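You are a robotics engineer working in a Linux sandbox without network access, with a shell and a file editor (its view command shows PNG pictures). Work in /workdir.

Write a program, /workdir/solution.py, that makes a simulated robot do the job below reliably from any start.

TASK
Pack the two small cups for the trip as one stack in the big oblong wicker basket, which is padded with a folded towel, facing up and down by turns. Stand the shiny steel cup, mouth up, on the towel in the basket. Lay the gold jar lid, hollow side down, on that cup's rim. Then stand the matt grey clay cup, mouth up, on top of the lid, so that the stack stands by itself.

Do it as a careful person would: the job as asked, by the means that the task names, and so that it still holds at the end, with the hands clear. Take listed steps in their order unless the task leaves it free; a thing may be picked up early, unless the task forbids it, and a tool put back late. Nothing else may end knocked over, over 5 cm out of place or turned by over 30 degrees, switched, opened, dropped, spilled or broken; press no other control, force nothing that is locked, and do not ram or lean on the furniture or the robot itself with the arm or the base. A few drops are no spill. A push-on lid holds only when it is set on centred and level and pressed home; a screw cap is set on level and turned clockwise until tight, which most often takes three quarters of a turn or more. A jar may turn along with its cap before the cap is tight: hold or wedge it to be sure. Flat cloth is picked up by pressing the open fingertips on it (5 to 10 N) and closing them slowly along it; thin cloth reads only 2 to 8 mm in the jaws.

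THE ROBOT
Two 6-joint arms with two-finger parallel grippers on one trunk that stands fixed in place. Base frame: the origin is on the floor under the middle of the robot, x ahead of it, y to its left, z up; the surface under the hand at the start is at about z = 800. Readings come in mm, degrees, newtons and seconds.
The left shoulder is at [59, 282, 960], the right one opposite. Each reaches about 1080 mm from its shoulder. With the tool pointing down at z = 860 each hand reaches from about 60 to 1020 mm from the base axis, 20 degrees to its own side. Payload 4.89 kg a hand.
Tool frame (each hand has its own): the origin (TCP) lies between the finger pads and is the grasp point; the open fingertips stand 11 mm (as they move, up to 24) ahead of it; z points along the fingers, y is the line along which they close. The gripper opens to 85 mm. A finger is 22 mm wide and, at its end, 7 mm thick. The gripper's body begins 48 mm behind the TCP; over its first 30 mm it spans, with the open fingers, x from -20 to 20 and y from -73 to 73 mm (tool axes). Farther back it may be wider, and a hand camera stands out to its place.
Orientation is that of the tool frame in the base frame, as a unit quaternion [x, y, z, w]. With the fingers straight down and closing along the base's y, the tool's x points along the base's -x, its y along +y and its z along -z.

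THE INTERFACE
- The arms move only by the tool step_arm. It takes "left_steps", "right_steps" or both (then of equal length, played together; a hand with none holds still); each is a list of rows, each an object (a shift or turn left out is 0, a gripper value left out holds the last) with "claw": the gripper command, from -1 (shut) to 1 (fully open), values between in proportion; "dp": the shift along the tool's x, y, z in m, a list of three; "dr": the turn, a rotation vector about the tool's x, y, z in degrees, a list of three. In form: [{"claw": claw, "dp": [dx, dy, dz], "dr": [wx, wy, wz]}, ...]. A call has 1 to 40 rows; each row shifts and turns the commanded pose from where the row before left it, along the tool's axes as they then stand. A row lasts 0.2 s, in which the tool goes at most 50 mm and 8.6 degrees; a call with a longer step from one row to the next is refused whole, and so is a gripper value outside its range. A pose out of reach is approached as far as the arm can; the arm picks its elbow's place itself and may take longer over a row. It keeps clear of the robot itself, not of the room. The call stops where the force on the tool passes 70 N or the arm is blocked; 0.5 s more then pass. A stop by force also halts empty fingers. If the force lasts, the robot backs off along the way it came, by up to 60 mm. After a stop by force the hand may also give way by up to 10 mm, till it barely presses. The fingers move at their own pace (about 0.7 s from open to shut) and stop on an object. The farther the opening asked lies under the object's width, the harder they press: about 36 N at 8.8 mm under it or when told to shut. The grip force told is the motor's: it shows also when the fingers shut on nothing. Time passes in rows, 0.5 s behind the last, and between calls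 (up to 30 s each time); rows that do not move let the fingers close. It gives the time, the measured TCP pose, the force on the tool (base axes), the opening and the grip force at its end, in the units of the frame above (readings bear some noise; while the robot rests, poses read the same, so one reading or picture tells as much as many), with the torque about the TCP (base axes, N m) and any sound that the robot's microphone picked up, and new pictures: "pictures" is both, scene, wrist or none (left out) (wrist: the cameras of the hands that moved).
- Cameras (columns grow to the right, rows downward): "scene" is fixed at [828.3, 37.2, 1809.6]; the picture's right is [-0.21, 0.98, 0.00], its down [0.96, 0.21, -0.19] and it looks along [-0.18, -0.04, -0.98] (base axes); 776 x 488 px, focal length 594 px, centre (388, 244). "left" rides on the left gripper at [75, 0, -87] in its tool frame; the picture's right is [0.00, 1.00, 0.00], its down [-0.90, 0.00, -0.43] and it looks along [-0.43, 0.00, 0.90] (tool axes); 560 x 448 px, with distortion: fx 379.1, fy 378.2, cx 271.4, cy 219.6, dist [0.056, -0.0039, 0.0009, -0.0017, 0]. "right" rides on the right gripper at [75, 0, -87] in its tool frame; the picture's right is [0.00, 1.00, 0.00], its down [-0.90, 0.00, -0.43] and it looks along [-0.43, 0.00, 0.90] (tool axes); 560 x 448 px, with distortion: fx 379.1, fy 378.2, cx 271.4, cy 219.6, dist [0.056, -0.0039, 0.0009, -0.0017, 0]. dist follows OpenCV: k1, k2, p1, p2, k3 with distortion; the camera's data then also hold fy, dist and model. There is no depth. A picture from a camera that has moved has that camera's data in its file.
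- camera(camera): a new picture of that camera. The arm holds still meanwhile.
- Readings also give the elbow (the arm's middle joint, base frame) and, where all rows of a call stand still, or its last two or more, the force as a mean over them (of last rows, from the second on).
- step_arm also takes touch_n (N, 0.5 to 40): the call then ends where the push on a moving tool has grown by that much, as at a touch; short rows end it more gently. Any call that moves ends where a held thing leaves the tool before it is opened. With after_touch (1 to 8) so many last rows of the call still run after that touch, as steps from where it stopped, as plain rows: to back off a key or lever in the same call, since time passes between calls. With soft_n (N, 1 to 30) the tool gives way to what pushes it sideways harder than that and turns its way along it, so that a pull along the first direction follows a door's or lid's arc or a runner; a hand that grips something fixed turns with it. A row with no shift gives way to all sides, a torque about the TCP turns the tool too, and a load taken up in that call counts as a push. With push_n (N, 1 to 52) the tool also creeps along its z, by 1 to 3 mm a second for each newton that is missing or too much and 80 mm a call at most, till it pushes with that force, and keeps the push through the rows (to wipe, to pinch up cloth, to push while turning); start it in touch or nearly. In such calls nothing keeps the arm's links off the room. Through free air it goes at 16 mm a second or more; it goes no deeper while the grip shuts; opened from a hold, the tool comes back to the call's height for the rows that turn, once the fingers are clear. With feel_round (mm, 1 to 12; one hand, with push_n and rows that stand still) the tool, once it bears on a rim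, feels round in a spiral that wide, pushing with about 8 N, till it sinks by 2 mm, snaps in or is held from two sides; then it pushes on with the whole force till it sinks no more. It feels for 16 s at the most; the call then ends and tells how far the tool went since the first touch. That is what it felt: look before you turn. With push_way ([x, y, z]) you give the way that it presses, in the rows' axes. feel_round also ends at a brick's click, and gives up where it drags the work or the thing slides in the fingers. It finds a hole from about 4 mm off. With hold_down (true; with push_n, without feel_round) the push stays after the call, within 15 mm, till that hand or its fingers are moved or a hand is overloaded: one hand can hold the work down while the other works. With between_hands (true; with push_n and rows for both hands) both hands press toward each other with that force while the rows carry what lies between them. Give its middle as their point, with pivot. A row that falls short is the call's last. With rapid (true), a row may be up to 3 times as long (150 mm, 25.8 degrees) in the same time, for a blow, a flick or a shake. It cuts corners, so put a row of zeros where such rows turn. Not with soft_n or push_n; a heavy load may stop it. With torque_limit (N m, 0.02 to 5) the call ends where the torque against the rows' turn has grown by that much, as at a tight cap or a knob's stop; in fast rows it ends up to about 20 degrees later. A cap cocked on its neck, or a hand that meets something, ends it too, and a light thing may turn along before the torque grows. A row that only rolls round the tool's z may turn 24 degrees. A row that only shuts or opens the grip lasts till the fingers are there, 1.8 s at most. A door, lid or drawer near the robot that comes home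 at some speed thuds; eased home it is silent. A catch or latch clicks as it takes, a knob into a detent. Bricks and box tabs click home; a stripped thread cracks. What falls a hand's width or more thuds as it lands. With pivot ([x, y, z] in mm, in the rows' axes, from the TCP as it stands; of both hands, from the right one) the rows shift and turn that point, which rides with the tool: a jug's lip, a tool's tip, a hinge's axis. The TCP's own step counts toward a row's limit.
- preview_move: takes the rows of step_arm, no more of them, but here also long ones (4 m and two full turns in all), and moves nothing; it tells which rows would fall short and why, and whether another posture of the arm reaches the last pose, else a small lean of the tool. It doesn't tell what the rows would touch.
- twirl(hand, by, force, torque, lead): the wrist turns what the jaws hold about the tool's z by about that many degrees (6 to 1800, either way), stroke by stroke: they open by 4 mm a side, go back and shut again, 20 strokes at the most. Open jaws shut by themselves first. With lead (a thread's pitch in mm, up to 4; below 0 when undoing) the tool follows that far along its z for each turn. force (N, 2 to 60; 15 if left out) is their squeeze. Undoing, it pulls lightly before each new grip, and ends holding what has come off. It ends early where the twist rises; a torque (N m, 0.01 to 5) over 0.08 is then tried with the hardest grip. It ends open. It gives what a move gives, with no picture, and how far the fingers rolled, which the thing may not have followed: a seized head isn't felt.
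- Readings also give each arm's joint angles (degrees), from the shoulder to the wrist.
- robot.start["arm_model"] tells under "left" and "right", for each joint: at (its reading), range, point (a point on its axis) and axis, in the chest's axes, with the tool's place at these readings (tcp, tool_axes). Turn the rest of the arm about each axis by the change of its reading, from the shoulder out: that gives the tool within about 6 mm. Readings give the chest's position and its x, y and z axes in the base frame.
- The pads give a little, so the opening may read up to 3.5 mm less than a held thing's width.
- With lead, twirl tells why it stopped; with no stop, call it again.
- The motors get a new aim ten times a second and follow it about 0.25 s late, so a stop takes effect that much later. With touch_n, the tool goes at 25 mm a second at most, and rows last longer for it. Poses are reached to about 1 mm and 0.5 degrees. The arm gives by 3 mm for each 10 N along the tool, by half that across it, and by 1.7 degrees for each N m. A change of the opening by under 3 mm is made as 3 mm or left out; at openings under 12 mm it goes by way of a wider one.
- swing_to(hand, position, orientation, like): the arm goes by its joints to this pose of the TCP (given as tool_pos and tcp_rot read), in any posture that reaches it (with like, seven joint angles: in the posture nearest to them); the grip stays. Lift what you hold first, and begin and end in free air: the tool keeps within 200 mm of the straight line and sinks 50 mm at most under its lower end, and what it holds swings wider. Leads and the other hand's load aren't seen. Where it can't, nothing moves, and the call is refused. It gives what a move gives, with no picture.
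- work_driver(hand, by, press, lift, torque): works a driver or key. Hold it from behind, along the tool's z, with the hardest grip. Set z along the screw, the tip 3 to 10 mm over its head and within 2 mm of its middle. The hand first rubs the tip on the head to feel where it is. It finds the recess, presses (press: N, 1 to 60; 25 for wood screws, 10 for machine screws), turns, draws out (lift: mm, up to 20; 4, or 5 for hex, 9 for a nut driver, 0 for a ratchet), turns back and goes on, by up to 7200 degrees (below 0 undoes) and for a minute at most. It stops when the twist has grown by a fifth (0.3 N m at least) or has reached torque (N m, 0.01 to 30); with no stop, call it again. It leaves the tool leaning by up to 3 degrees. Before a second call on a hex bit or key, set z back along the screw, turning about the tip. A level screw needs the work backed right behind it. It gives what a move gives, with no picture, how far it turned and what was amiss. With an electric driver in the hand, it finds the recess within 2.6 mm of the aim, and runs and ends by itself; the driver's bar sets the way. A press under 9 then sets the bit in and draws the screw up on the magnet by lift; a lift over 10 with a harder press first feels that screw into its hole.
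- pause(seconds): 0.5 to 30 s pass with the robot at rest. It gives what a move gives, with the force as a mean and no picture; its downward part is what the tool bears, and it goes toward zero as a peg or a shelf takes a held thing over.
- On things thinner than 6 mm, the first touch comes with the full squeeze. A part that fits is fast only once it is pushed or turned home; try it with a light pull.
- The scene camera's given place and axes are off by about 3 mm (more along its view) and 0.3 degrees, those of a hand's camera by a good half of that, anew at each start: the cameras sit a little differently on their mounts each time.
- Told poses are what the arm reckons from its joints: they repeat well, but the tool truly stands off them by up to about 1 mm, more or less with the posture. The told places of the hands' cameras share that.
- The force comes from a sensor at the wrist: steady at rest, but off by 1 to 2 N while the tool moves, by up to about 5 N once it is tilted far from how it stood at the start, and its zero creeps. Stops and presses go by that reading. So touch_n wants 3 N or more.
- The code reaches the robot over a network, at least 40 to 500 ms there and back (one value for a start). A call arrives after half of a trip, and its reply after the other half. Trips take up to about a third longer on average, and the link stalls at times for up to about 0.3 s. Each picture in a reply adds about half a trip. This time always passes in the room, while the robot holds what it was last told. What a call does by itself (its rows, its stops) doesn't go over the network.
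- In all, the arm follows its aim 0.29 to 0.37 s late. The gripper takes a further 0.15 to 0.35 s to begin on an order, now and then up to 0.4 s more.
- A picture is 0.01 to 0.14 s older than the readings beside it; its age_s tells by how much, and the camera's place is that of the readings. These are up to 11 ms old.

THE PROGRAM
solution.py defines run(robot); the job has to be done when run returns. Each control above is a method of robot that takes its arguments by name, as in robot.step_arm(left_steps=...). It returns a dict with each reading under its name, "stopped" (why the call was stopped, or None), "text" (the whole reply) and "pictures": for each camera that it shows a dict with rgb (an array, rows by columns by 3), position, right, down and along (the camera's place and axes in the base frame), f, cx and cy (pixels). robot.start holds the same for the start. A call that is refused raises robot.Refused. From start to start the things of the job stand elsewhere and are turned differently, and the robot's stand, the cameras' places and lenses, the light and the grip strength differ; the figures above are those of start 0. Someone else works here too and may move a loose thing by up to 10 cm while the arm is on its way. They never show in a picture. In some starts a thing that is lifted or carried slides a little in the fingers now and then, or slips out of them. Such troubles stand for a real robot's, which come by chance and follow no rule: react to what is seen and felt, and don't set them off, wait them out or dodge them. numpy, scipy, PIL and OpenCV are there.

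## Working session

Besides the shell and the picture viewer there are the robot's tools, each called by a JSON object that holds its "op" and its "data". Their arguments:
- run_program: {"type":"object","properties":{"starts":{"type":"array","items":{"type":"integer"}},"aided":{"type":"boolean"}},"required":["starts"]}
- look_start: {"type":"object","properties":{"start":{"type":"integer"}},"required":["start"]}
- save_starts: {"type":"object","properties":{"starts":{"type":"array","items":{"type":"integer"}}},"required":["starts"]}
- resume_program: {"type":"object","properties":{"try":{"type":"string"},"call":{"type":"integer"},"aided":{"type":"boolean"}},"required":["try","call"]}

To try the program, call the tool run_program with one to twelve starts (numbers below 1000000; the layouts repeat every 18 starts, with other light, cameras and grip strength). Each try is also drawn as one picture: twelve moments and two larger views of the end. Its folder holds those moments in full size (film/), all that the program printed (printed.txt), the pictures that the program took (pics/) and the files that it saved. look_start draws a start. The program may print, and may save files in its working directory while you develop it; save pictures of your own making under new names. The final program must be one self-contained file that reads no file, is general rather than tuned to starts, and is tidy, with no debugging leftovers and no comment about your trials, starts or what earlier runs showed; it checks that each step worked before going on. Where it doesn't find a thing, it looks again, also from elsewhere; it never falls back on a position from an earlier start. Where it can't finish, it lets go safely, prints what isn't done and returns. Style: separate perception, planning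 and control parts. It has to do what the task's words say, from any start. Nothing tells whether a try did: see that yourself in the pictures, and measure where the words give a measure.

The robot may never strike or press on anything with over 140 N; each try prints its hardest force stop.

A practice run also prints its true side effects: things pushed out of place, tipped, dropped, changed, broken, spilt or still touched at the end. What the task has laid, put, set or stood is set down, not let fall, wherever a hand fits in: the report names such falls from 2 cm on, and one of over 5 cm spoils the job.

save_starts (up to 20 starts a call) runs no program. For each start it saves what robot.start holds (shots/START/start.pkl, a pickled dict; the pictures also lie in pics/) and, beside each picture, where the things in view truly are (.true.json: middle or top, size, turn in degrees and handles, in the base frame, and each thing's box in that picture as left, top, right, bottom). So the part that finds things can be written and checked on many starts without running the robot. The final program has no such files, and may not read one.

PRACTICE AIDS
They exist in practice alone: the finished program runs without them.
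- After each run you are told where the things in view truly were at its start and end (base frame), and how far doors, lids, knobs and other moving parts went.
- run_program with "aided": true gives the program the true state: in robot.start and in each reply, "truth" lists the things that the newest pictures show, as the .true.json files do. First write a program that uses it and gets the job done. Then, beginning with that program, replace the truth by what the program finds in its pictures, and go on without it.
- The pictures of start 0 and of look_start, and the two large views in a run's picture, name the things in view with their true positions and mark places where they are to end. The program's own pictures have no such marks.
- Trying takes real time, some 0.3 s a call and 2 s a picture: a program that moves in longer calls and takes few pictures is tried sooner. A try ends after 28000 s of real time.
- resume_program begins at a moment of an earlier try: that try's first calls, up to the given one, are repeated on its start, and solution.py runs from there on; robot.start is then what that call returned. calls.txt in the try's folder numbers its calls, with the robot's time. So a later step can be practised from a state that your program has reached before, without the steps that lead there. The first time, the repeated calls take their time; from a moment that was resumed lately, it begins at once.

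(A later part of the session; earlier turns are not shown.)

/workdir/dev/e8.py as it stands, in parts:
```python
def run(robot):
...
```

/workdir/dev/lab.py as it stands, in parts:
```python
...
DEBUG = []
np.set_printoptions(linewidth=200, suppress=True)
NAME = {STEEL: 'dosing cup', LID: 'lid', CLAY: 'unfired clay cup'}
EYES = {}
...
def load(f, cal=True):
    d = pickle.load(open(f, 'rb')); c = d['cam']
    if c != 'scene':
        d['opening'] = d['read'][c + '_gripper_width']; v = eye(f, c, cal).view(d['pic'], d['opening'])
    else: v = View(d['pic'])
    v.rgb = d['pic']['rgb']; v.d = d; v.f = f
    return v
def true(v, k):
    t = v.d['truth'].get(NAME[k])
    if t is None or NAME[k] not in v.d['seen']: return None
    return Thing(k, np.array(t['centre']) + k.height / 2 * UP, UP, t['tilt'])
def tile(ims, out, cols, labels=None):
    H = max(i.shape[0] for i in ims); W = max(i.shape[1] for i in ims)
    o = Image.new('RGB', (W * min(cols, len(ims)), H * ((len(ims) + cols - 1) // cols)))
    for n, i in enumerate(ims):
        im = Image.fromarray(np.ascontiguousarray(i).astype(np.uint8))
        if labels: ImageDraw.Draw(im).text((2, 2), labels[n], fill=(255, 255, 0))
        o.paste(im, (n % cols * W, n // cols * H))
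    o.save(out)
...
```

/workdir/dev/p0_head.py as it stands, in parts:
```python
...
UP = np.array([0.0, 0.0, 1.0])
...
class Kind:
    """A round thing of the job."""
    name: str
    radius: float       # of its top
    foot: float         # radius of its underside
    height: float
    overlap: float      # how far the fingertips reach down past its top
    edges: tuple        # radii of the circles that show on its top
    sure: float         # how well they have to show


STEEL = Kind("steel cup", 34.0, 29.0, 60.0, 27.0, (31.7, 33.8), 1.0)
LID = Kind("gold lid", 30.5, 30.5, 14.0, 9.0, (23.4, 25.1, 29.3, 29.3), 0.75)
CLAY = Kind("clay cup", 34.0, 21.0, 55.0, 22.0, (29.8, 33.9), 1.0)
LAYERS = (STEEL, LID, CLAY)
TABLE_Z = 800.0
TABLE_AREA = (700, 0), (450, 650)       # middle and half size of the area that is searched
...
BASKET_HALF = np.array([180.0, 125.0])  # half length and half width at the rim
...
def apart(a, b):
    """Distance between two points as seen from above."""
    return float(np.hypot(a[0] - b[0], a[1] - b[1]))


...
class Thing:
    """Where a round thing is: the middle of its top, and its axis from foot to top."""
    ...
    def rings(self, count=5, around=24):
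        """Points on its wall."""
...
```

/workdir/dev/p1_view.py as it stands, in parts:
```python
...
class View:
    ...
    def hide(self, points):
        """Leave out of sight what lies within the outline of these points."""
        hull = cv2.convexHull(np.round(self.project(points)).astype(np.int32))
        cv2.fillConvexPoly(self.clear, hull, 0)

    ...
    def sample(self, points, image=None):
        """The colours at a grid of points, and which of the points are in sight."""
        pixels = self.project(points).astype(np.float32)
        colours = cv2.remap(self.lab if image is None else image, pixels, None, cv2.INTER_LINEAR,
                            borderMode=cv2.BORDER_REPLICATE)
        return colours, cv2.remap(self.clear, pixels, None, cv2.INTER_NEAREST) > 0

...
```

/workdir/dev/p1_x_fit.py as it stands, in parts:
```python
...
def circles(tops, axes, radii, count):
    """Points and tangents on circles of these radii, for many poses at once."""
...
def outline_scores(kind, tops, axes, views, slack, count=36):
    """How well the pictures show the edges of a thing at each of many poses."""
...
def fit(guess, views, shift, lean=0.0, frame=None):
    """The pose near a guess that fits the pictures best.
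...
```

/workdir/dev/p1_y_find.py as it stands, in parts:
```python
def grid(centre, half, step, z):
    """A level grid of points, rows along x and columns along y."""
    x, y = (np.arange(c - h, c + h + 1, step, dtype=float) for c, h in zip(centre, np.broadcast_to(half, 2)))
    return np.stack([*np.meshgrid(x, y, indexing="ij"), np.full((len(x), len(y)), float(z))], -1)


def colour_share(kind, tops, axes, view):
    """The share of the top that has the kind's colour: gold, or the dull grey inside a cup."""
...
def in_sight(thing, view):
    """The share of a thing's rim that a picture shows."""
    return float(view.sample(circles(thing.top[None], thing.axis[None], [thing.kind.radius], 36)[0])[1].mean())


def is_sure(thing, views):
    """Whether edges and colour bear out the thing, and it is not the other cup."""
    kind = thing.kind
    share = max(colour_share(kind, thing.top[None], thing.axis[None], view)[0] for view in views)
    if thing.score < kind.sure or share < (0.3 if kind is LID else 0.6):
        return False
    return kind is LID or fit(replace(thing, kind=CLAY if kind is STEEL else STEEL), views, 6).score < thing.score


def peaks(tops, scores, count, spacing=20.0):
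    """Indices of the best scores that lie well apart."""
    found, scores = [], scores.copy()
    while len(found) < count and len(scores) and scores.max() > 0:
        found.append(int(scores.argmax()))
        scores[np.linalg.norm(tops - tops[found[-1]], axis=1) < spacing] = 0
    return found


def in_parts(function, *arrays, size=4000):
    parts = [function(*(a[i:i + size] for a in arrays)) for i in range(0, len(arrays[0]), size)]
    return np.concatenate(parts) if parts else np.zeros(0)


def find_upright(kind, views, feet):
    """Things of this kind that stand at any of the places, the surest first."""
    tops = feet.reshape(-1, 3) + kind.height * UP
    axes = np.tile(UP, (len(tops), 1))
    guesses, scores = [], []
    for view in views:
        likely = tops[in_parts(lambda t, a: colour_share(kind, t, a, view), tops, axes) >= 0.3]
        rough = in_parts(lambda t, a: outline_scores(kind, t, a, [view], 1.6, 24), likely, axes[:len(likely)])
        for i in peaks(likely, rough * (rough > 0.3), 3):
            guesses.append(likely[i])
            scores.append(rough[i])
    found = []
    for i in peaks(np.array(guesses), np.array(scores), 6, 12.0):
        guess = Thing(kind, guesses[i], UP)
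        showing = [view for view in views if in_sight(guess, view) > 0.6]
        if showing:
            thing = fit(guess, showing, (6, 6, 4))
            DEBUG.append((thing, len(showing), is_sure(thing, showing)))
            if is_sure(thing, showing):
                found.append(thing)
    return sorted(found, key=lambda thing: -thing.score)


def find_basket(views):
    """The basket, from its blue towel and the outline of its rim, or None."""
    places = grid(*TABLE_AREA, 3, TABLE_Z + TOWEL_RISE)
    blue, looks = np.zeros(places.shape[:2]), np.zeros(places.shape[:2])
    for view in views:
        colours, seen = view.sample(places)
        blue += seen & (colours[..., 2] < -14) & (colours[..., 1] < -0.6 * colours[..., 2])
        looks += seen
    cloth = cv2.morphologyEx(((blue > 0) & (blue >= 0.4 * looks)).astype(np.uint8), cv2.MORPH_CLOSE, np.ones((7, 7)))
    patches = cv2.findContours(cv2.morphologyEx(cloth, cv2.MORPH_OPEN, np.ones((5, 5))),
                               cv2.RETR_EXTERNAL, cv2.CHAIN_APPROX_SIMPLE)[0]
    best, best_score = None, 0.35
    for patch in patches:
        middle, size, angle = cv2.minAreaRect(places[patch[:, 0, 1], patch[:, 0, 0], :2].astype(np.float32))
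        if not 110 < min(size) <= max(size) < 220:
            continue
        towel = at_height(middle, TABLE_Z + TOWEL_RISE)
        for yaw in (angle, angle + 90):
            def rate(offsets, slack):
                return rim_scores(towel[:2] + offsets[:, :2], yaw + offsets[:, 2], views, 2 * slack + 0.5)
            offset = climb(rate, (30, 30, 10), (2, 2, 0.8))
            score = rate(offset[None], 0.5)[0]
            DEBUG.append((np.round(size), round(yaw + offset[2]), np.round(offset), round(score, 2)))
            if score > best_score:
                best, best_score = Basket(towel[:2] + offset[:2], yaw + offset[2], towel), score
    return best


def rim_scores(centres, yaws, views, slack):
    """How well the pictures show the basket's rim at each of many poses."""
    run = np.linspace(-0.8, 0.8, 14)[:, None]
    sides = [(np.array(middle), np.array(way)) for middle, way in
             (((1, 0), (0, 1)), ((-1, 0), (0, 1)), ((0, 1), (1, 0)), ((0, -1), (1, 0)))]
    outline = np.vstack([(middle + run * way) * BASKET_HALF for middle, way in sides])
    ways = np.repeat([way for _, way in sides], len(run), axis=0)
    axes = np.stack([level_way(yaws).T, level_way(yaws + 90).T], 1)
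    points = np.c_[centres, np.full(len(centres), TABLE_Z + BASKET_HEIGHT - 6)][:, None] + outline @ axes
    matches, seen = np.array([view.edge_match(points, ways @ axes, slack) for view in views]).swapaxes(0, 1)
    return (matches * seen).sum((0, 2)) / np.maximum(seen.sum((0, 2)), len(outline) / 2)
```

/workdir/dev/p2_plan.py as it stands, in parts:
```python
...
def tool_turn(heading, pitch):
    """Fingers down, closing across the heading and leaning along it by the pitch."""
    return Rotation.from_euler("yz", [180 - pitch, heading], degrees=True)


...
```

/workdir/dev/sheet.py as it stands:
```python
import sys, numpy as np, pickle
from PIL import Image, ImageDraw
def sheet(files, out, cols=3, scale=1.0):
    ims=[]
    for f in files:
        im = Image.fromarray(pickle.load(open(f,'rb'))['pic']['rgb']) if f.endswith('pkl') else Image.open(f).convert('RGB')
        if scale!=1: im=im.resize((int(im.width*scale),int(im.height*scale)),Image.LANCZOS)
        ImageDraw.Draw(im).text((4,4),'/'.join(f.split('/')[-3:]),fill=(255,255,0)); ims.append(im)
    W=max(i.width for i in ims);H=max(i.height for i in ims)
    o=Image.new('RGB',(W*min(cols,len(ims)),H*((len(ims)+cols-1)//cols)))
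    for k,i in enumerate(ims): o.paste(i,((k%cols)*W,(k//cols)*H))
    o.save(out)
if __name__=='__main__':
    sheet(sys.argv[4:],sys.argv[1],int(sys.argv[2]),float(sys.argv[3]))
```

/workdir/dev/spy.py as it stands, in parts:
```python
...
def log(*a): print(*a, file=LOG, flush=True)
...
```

```bash
cd /workdir && python3 - <<'E'
s=open('dev/p1_y_find.py').read()
i=s.index('def is_sure'); j=s.index('def peaks')
s=s[:i]+'''def rim_look(thing, view):
    """A cup rim's lightness over the inside, its colourfulness, and from 0 to 1 how thick it is."""
    colours, seen = view.sample(circles(thing.top[None], thing.axis[None], (27.5, 30.7, 32.7), 60)[0].reshape(3, -1, 3))
    if seen.all(0).sum() < 10:
        return 0.0, 0.0, 0.0
    inside, between, rim = colours[:, seen.all(0)]
    step = float(np.median(rim[:, 0] - inside[:, 0]))
    return step, float(np.median(np.hypot(rim[:, 1], rim[:, 2]))), float(np.median(between[:, 0] - inside[:, 0]) / max(step, 1))


def is_sure(thing, view):
    """Whether edges and colours in a picture bear out the thing."""
    kind = thing.kind
    share = colour_share(kind, thing.top[None], thing.axis[None], view)[0]
    if kind is LID:
        return thing.score > 0.75 and share > 0.3
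    step, colourful, thick = rim_look(thing, view)
    return thing.score > 1.0 and share > 0.6 and step > 8 and colourful < 16 and (thick > 0.62) == (kind is CLAY)


'''+s[j:]
i=s.index('    guesses, scores = [], []'); j=s.index('def find_basket')
s=s[:i]+'''    found = []
    for view in views:
        likely = tops[in_parts(lambda t, a: colour_share(kind, t, a, view), tops, axes) >= 0.3]
        rough = in_parts(lambda t, a: outline_scores(kind, t, a, [view], 1.6, 24), likely, axes[:len(likely)])
        for i in peaks(likely, rough * (rough > 0.4), 3):
            thing = fit(Thing(kind, likely[i], UP), [view], (5, 5, 4))
            DEBUG.append((thing, view))
            if is_sure(thing, view):
                found.append(thing)
    return best_borne_out(found)


def best_borne_out(found):
    """The sighting that most others agree with, or None."""
    return max(found, default=None, key=lambda thing: 0.1 * thing.score + sum(
        other.score for other in found if apart(other.top, thing.top) < 10))


'''+s[j:]
s=s.replace('"""Things of this kind that stand at any of the places, the surest first."""','"""A thing of this kind that stands at one of the places, or None."""')
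s=s.replace('''    outline = np.vstack([(middle + run * way) * BASKET_HALF for middle, way in sides])
    ways = np.repeat([way for _, way in sides], len(run), axis=0)
''','''    outline = np.vstack([(middle + run * way) * (BASKET_HALF - inset) for middle, way in sides for inset in (1, 13)])
    ways = np.repeat([way for _, way in sides], 2 * len(run), axis=0)
''')
open('dev/p1_y_find.py','w').write(s)
s=open('dev/p0_head.py').read()
s=s.replace('    sure: float         # how well they have to show\n','').replace('), 1.0)',') )').replace('), 0.75)',') )').replace(') )','))')
open('dev/p0_head.py','w').write(s)
E
cat > tmp/t.py <<'E'
exec(open('dev/lab.py').read())
from multiprocessing import Pool
def job(run):
    vs=[load(f) for f in sorted(glob.glob(f'{run}/*survey.pkl'))]; T=vs[-1].d['truth']; R={}
    DEBUG.clear(); b=find_basket(vs); line=f"{run[5:]} {np.round(b.towel[:2]-T['folded tea towel']['centre'][:2])} {np.round(b.centre-T['folded tea towel']['centre'][:2])} {b.yaw:.0f} {sorted(d[-1] for d in DEBUG)[-2:]}"
    for k in LAYERS:
        DEBUG.clear(); r=find_upright(k,vs,grid(*TABLE_AREA,3,TABLE_Z))
        line+=f" | {np.round(r.middle-T[NAME[k]]['centre']) if r else None}"
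        for t,v in DEBUG:
            o=min(T.values(),key=lambda o:apart(o['centre'],t.top)); nm=o['name'][:9] if apart(o['centre'],t.top)<8 and o['name'] in NAME.values() else 'other'
            R.setdefault((k.name,nm),[]).append(np.r_[is_sure(t,v),t.score,colour_share(k,t.top[None],t.axis[None],v)[0],rim_look(t,v),in_sight(t,v)])
    return line,R
R={}
for line,r in Pool(2).map(job,sorted(glob.glob('runs/007*')+glob.glob('runs/010*'))):
    print(line)
    for k,v in r.items(): R.setdefault(k,[]).extend(v)
for key in sorted(R):
    a=np.array(R[key]); g=a[a[:,1]>(0.6 if 'lid' in key[0] else 1.0)]
    print(key,len(a),'sure',int(a[:,0].sum()),len(g),' '.join(f'{lo:.2f}/{m:.2f}/{hi:.2f}' for lo,m,hi in zip(g.min(0),np.median(g,0),g.max(0)))[15:] if len(g) else a[:,1].max())
E
export OMP_NUM_THREADS=1 OPENBLAS_NUM_THREADS=1; time python3 tmp/t.py | sed 's/np.float64//g; s/array//g'
```

```text
007_start1 [-4.  6.] [ 1. -0.] 90 [(0.16), (0.87)] | [-3.  1.  2.] | [-1.  1. -1.] | [-1.  1. -0.]
007_start12 [-0. -2.] [2. 0.] 90 [(0.23), (0.8)] | [-2. -0.  1.] | [-1.  0. -1.] | [-1.  0. -1.]
007_start2 [ 4. -2.] [-0.  0.] 90 [(0.34), (0.91)] | [-1.  1.  1.] | [ 0. -0. -1.] | [-0.  0.  0.]
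007_start3 [-2.  2.] [ 2. -1.] 90 [(0.25), (0.74)] | [-5.  3.  1.] | [-2.  3. -1.] | [-2.  3. -2.]
007_start4 [-3.  4.] [0. 0.] 90 [(0.23), (0.89)] | [-5.  2.  1.] | [-3.  1. -1.] | [-3.  2. -1.]
007_start6 [-2. -4.] [ 1. -1.] 90 [(0.19), (0.8)] | [-2. -1.  1.] | [-1. -2.  1.] | [-0. -1. -1.]
007_start8 [6. 6.] [ 2. -0.] 90 [(0.28), (0.89)] | [-3.  1.  0.] | [-1.  1. -1.] | [-2.  1. -0.]
007_start9 [2. 0.] [1. 0.] 90 [(0.25), (0.83)] | [-2.  1.  1.] | [ 0.  1. -1.] | [-1.  1.  0.]
010_start10 [-8.  8.] [ 1. -0.] 90 [(0.09), (0.85)] | [-3.  1.  3.] | [-1.  1. -1.] | [-1.  1. -0.]
010_start11 [-2.  4.] [0. 0.] 90 [(0.23), (0.86)] | [-0.  1.  2.] | [ 1. -0. -1.] | [-2. -0.  0.]
010_start13 [-2.  9.] [1. 0.] 90 [(0.07), (0.92)] | [-3.  1.  3.] | [ 0.  2. -1.] | [-0.  1. -0.]
010_start14 [-4.  8.] [0. 1.] 90 [(0.05), (0.83)] | [-2.  2.  2.] | [-1.  2. -1.] | [-1.  2. -0.]
010_start15 [-1.  6.] [1. 0.] 90 [(0.21), (0.93)] | [-2.  2.  1.] | [-1.  3. -2.] | [-1.  2.  0.]
010_start16 [-2.  8.] [0. 2.] 90 [(0.17), (0.87)] | [-5. -2. -0.] | [ 1.  2. -1.] | [-4. -0. -1.]
010_start17 [-2.  1.] [1. 0.] 90 [(0.1), (0.93)] | [-1.  1.  3.] | [ 1.  1. -3.] | [ 0.  0. -0.]
010_start18 [-1.  5.] [1. 0.] 90 [(0.2), (0.91)] | [-1.  1.  2.] | [ 1. -1. -1.] | [-1. -1. -1.]
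010_start5 [-3.  4.] [ 0. -2.] 90 [(0.13), (0.83)] | [-3. -0. -1.] | [ 0. -2.  0.] | [-1.  0. -0.]
010_start7 [-4.  8.] [0. 2.] 90 [(0.13), (0.91)] | [-2.  1.  2.] | [-2. -0. -2.] | [-0.  1.  0.]
('clay cup', 'dosing cu') 57 sure 2 42 1.01/1.11/1.31 0.71/1.00/1.00 3.12/16.70/38.87 1.48/3.78/9.69 -0.51/0.24/1.42 0.56/1.00/1.00
('clay cup', 'other') 156 sure 0 10 1.00/1.06/1.12 0.42/0.54/0.80 15.63/23.09/39.78 28.93/37.67/42.89 0.34/0.60/0.68 0.61/0.88/1.00
('clay cup', 'unfired c') 50 sure 50 50 1.02/1.56/1.90 0.86/1.00/1.00 24.22/34.04/41.91 4.15/10.18/13.69 0.82/0.91/1.04 0.44/1.00/1.00
('gold lid', 'lid') 77 sure 74 76 0.67/1.14/1.39 0.29/1.00/1.00 -60.10/-38.24/-26.95 10.67/17.28/26.14 -53.54/-35.77/-23.40 0.42/1.00/1.00
('gold lid', 'other') 39 sure 0 5 0.61/0.66/0.66 0.33/0.42/0.50 -7.62/0.74/3.12 21.83/22.96/23.79 -2.54/0.20/1.14 1.00/1.00/1.00
('steel cup', 'dosing cu') 58 sure 42 49 1.00/1.40/1.81 0.57/1.00/1.00 -6.29/23.01/51.83 1.27/3.98/8.17 -0.73/0.16/4.83 0.47/1.00/1.00
('steel cup', 'other') 199 sure 0 29 1.01/1.09/1.57 0.17/0.58/1.00 -22.02/18.19/32.26 0.78/29.34/43.32 -7.93/0.24/1.37 0.58/1.00/1.00
('steel cup', 'unfired c') 45 sure 5 41 1.03/1.15/1.30 1.00/1.00/1.00 9.05/26.30/38.46 4.81/9.55/13.63 0.40/0.90/1.93 0.64/1.00/1.00
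real	1m27.657s
user	2m41.502s
sys	0m3.629s
```

```bash
cd /workdir && python3 - <<'E'
s=open('dev/p1_y_find.py').read()
s=s.replace("    return thing.score > 1.0 and share > 0.6 and step > 8 and colourful < 16 and (thick > 0.62) == (kind is CLAY)","    right_rim = step > 8 and colourful < 20 and (thick > 0.7 if kind is CLAY else thick < 0.5)\n    return thing.score > 1.15 and share > 0.6 and right_rim")
open('dev/p1_y_find.py','w').write(s)
E
cat > dev/p1_z_ground.py <<'E'
class Ground:
    """Where the table is free: there, pictures from different places show the same at its height."""

    STEP = 2

    def __init__(self, views):
        self.places = grid(*TABLE_AREA, self.STEP, TABLE_Z)
        layers = []
        for view in views:
            colours, seen = view.sample(self.places)
            colours = np.dstack([40 * np.log(colours[..., 0] + 15), colours[..., 1:]])
            detail = cv2.GaussianBlur(colours, (0, 0), 1.3) - cv2.GaussianBlur(colours, (0, 0), 3.5)
            layers.append((detail, cv2.erode(seen.astype(np.uint8), np.ones((9, 9))) > 0))
        mismatch = np.full(self.places.shape[:2], np.inf, np.float32)
        for (a, seen_a), (b, seen_b) in combinations(layers, 2):
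            both = seen_a & seen_b
            differ = cv2.GaussianBlur(np.linalg.norm(a - b, axis=-1) * both, (0, 0), 3)
            mismatch[both] = np.minimum(mismatch, differ / cv2.GaussianBlur(both * np.float32(1), (0, 0), 3).clip(0.1))[both]
        self.mismatch = mismatch
        self.room = self.STEP * cv2.distanceTransform((mismatch < 1.0).astype(np.uint8), cv2.DIST_L2, 5)

    def free_radius(self, points):
        cells = np.round((np.asarray(points)[..., :2] - self.places[0, 0, :2]) / self.STEP).astype(int)
        return self.room[tuple(np.moveaxis(np.clip(cells, 0, np.array(self.room.shape) - 1), -1, 0))]


E
cat > tmp/t.py <<'E'
exec(open('dev/lab.py').read())
ims=[]
for s in (5,7,11,14,15,16):
    vs=[load(f) for f in sorted(glob.glob(f'runs/010_start{s}/*survey.pkl'))]; T=vs[-1].d['truth']
    g=Ground(vs); m=np.clip(g.mismatch,0,2.5)*100
    im=np.dstack([m,m,m]); im[g.mismatch>1.0]*=[1,0.5,0.5]; im[g.room>55]=(0,200,0); im[np.isinf(g.mismatch)]=(0,0,90)
    for t in T.values():
        c=((np.array(t['centre'][:2])-g.places[0,0,:2])/2).astype(int)
        if 0<=c[0]<im.shape[0] and 0<=c[1]<im.shape[1] and 'key' not in t['name']: im[c[0]-2:c[0]+3,c[1]-2:c[1]+3]=(255,255,0)
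    ims.append(cv2.resize(im,None,fx=0.78,fy=0.78,interpolation=cv2.INTER_AREA))
tile(ims,'tmp/a.png',3)
E
time python3 tmp/t.py
```

```text
real	0m3.779s
user	0m3.805s
sys	0m0.338s
```

View /workdir/tmp/a.png

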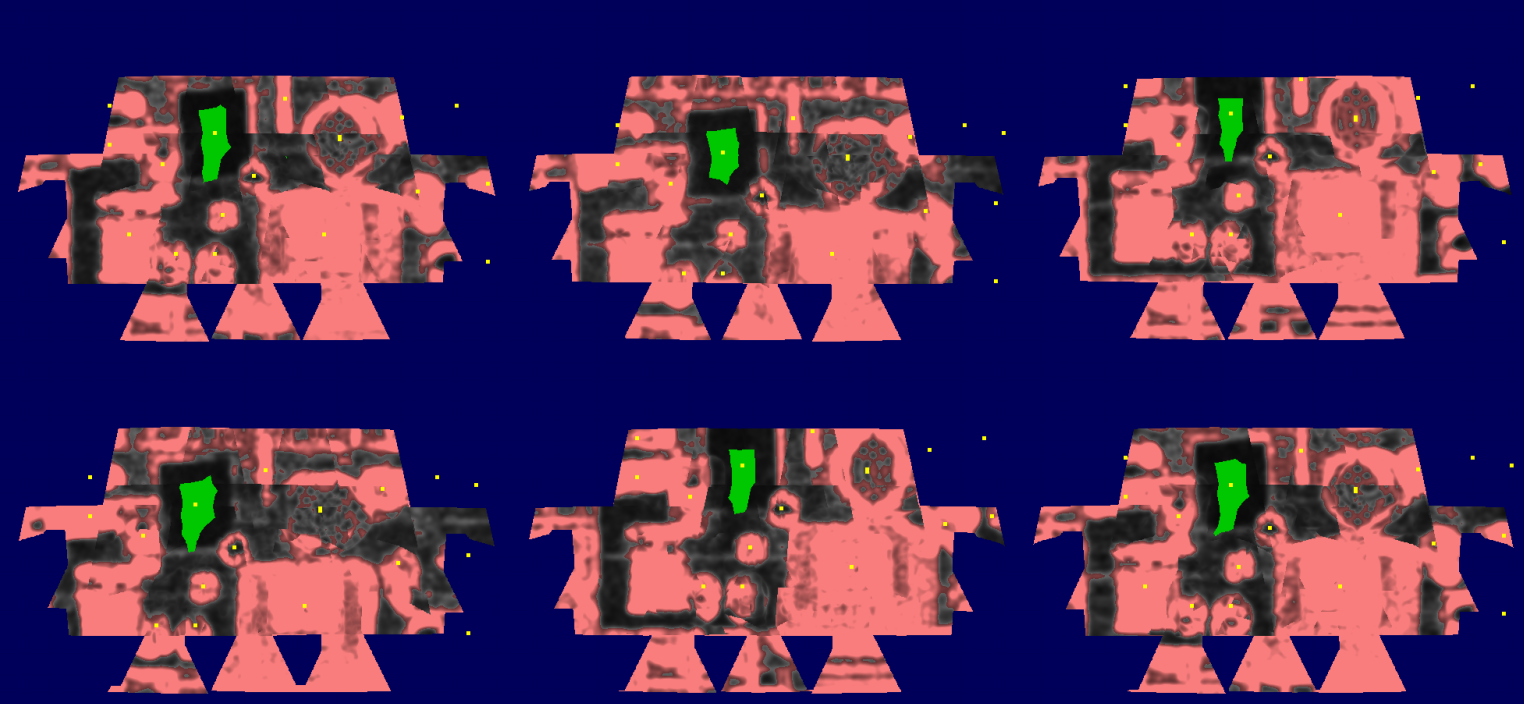

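```bash
cd /workdir && sed -i 's/mismatch < 1.0/mismatch < 0.85/' dev/p1_z_ground.py && cat > tmp/t.py <<'E'
exec(open('dev/lab.py').read())
from multiprocessing import Pool
def job(run):
    R={}; rng=np.random.default_rng(1)
    for f in sorted(glob.glob(f'{run}/*.pkl')):
        tag=f.split('_')[-1][:-4]
        if tag not in('lifted','above','before','touch'): continue
        v=load(f); ts=[t for t in (true(v,k) for k in LAYERS) if t is not None and t.score<10]
        ts=sorted([t for t in ts if np.linalg.norm(t.top-v.tool_point)<35],key=lambda t:-t.top[2])
        if not ts: continue
        t=ts[0]; F=v.tool_turn.as_matrix().T
        g=replace(t,top=t.top+(rng.uniform(-1,1,3)*[2,0,13])@F); h=fit(g,[v],(6,3,18),8,F); h2=fit(t,[v],(4,4,4),8,F)
        R.setdefault(('held',t.kind.name),[]).append(np.r_[F@(h.top-h2.top),(F@(h.top-v.tool_point))[1],h.tilt,h.score,colour_share(t.kind,h.top[None],h.axis[None],v)[0]])
        i=LAYERS.index(t.kind)
        if i and tag!='lifted' and t.top[2]>880:
            tr=v.d['truth'][NAME[LAYERS[i-1]]]
            if apart(tr['centre'],t.top)>30 or tr['tilt']>10: continue
            b=Thing(LAYERS[i-1],np.array(tr['centre'])+LAYERS[i-1].height/2*UP,UP)
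            v.hide(h.rings()); q=fit(b,[v],(5,5,2)); w=fit(replace(b,top=b.top+[18,-14,0]),[v],(5,5,2)); sg=in_sight(q,v)
            R.setdefault(('base',b.kind.name,tag),[]).append(np.r_[F@(q.top-b.top-(h.top-t.top)),sg,q.score/min(1,max(sg,0.01)/0.7),w.score/min(1,max(in_sight(w,v),0.01)/0.7)])
    return R
R={}
for r in Pool(2).map(job,sorted(glob.glob('runs/007*'))):
    for k,v in r.items(): R.setdefault(k,[]).extend(v)
for key in sorted(R):
    a=np.array(R[key]); print(key,len(a),' '.join(f'{lo:.2f}/{m:.2f}/{hi:.2f}' for lo,m,hi in zip(a.min(0),np.median(a,0),a.max(0))))
d=pickle.load(open('runs/007_start2/042_right_lost.pkl','rb')); print(d['truth']['unfired clay cup'])
for f in sorted(glob.glob('runs/009_start0/tipped*.pkl'))[:8]:
    d=pickle.load(open(f,'rb')); T={t['name']:t for t in d['truth']}; print(f[-14:],np.array(T['lid']['centre'])-T['dosing cup']['centre'],T['lid']['tilt'])
E
export OMP_NUM_THREADS=1 OPENBLAS_NUM_THREADS=1; time python3 tmp/t.py; python3 dev/sheet.py tmp/a.png 3 0.8 runs/007_start2/042*.pkl runs/007_start2/035*.pkl runs/007_start2/036*.pkl
```

```text
('base', 'gold lid', 'above') 7 -0.66/0.07/1.00 -1.00/-0.22/0.40 -0.70/0.56/1.36 0.58/0.61/0.69 0.98/1.07/1.13 0.07/0.18/0.30
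('base', 'gold lid', 'before') 6 -0.59/0.64/0.98 -0.64/-0.24/1.08 -1.35/-0.62/0.82 0.50/0.53/0.58 0.77/0.89/0.95 0.15/0.20/0.25
('base', 'gold lid', 'touch') 7 0.31/3.36/6.01 -0.92/-0.22/0.91 -1.25/0.92/1.57 0.47/0.53/0.58 0.57/0.65/0.68 0.13/0.19/0.50
('base', 'steel cup', 'above') 8 0.37/1.29/1.58 -0.94/-0.30/0.43 -2.65/-1.39/-0.67 0.58/0.72/0.89 1.32/1.42/1.55 0.03/0.11/0.16
('base', 'steel cup', 'before') 8 0.19/1.06/1.69 -0.95/0.03/0.73 -2.09/-1.44/-0.04 0.42/0.49/0.56 1.10/1.33/1.39 -0.02/0.08/0.32
('base', 'steel cup', 'touch') 8 -0.38/1.30/2.78 -1.29/0.12/1.33 -2.56/-1.96/0.91 0.33/0.38/0.44 0.99/1.27/1.39 0.32/0.57/0.61
('held', 'clay cup') 59 -1.44/-0.02/0.97 -0.20/-0.02/0.21 -1.17/0.07/1.55 -0.19/0.04/0.19 0.12/0.73/2.22 1.21/1.56/2.02 0.92/1.00/1.00
('held', 'gold lid') 32 -1.75/-0.12/0.37 -0.57/0.00/0.09 -0.53/0.14/1.80 -0.81/-0.07/0.29 0.18/0.91/1.78 0.84/1.04/1.30 0.83/1.00/1.00
('held', 'steel cup') 53 -1.56/-0.19/0.89 -0.33/-0.02/0.28 -1.33/0.16/2.05 -0.22/0.02/0.28 0.05/0.68/2.66 0.77/1.52/1.73 1.00/1.00/1.00
{'name': 'unfired clay cup', 'centre': [878.0, -170.0, 831.0], 'size': [68.0, 65.0, 55.0], 'yaw': 55.0, 'tilt': 87, 'foot_top_z': [787.0, 875.0]}
t0/tipped0.pkl [ 0.  2. 37.] 9
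t0/tipped1.pkl [ 1.  1. 34.] 40
0/tipped10.pkl [ 0.  1. 34.] 38
0/tipped11.pkl [ 0.  1. 36.] 21
0/tipped12.pkl [-1.  3. 37.] 13
0/tipped13.pkl [ 0.  0. 36.] 17
0/tipped14.pkl [ 0.  2. 37.] 15
0/tipped15.pkl [ 0.  1. 34.] 36
real	0m16.337s
user	0m28.895s
sys	0m0.846s
```

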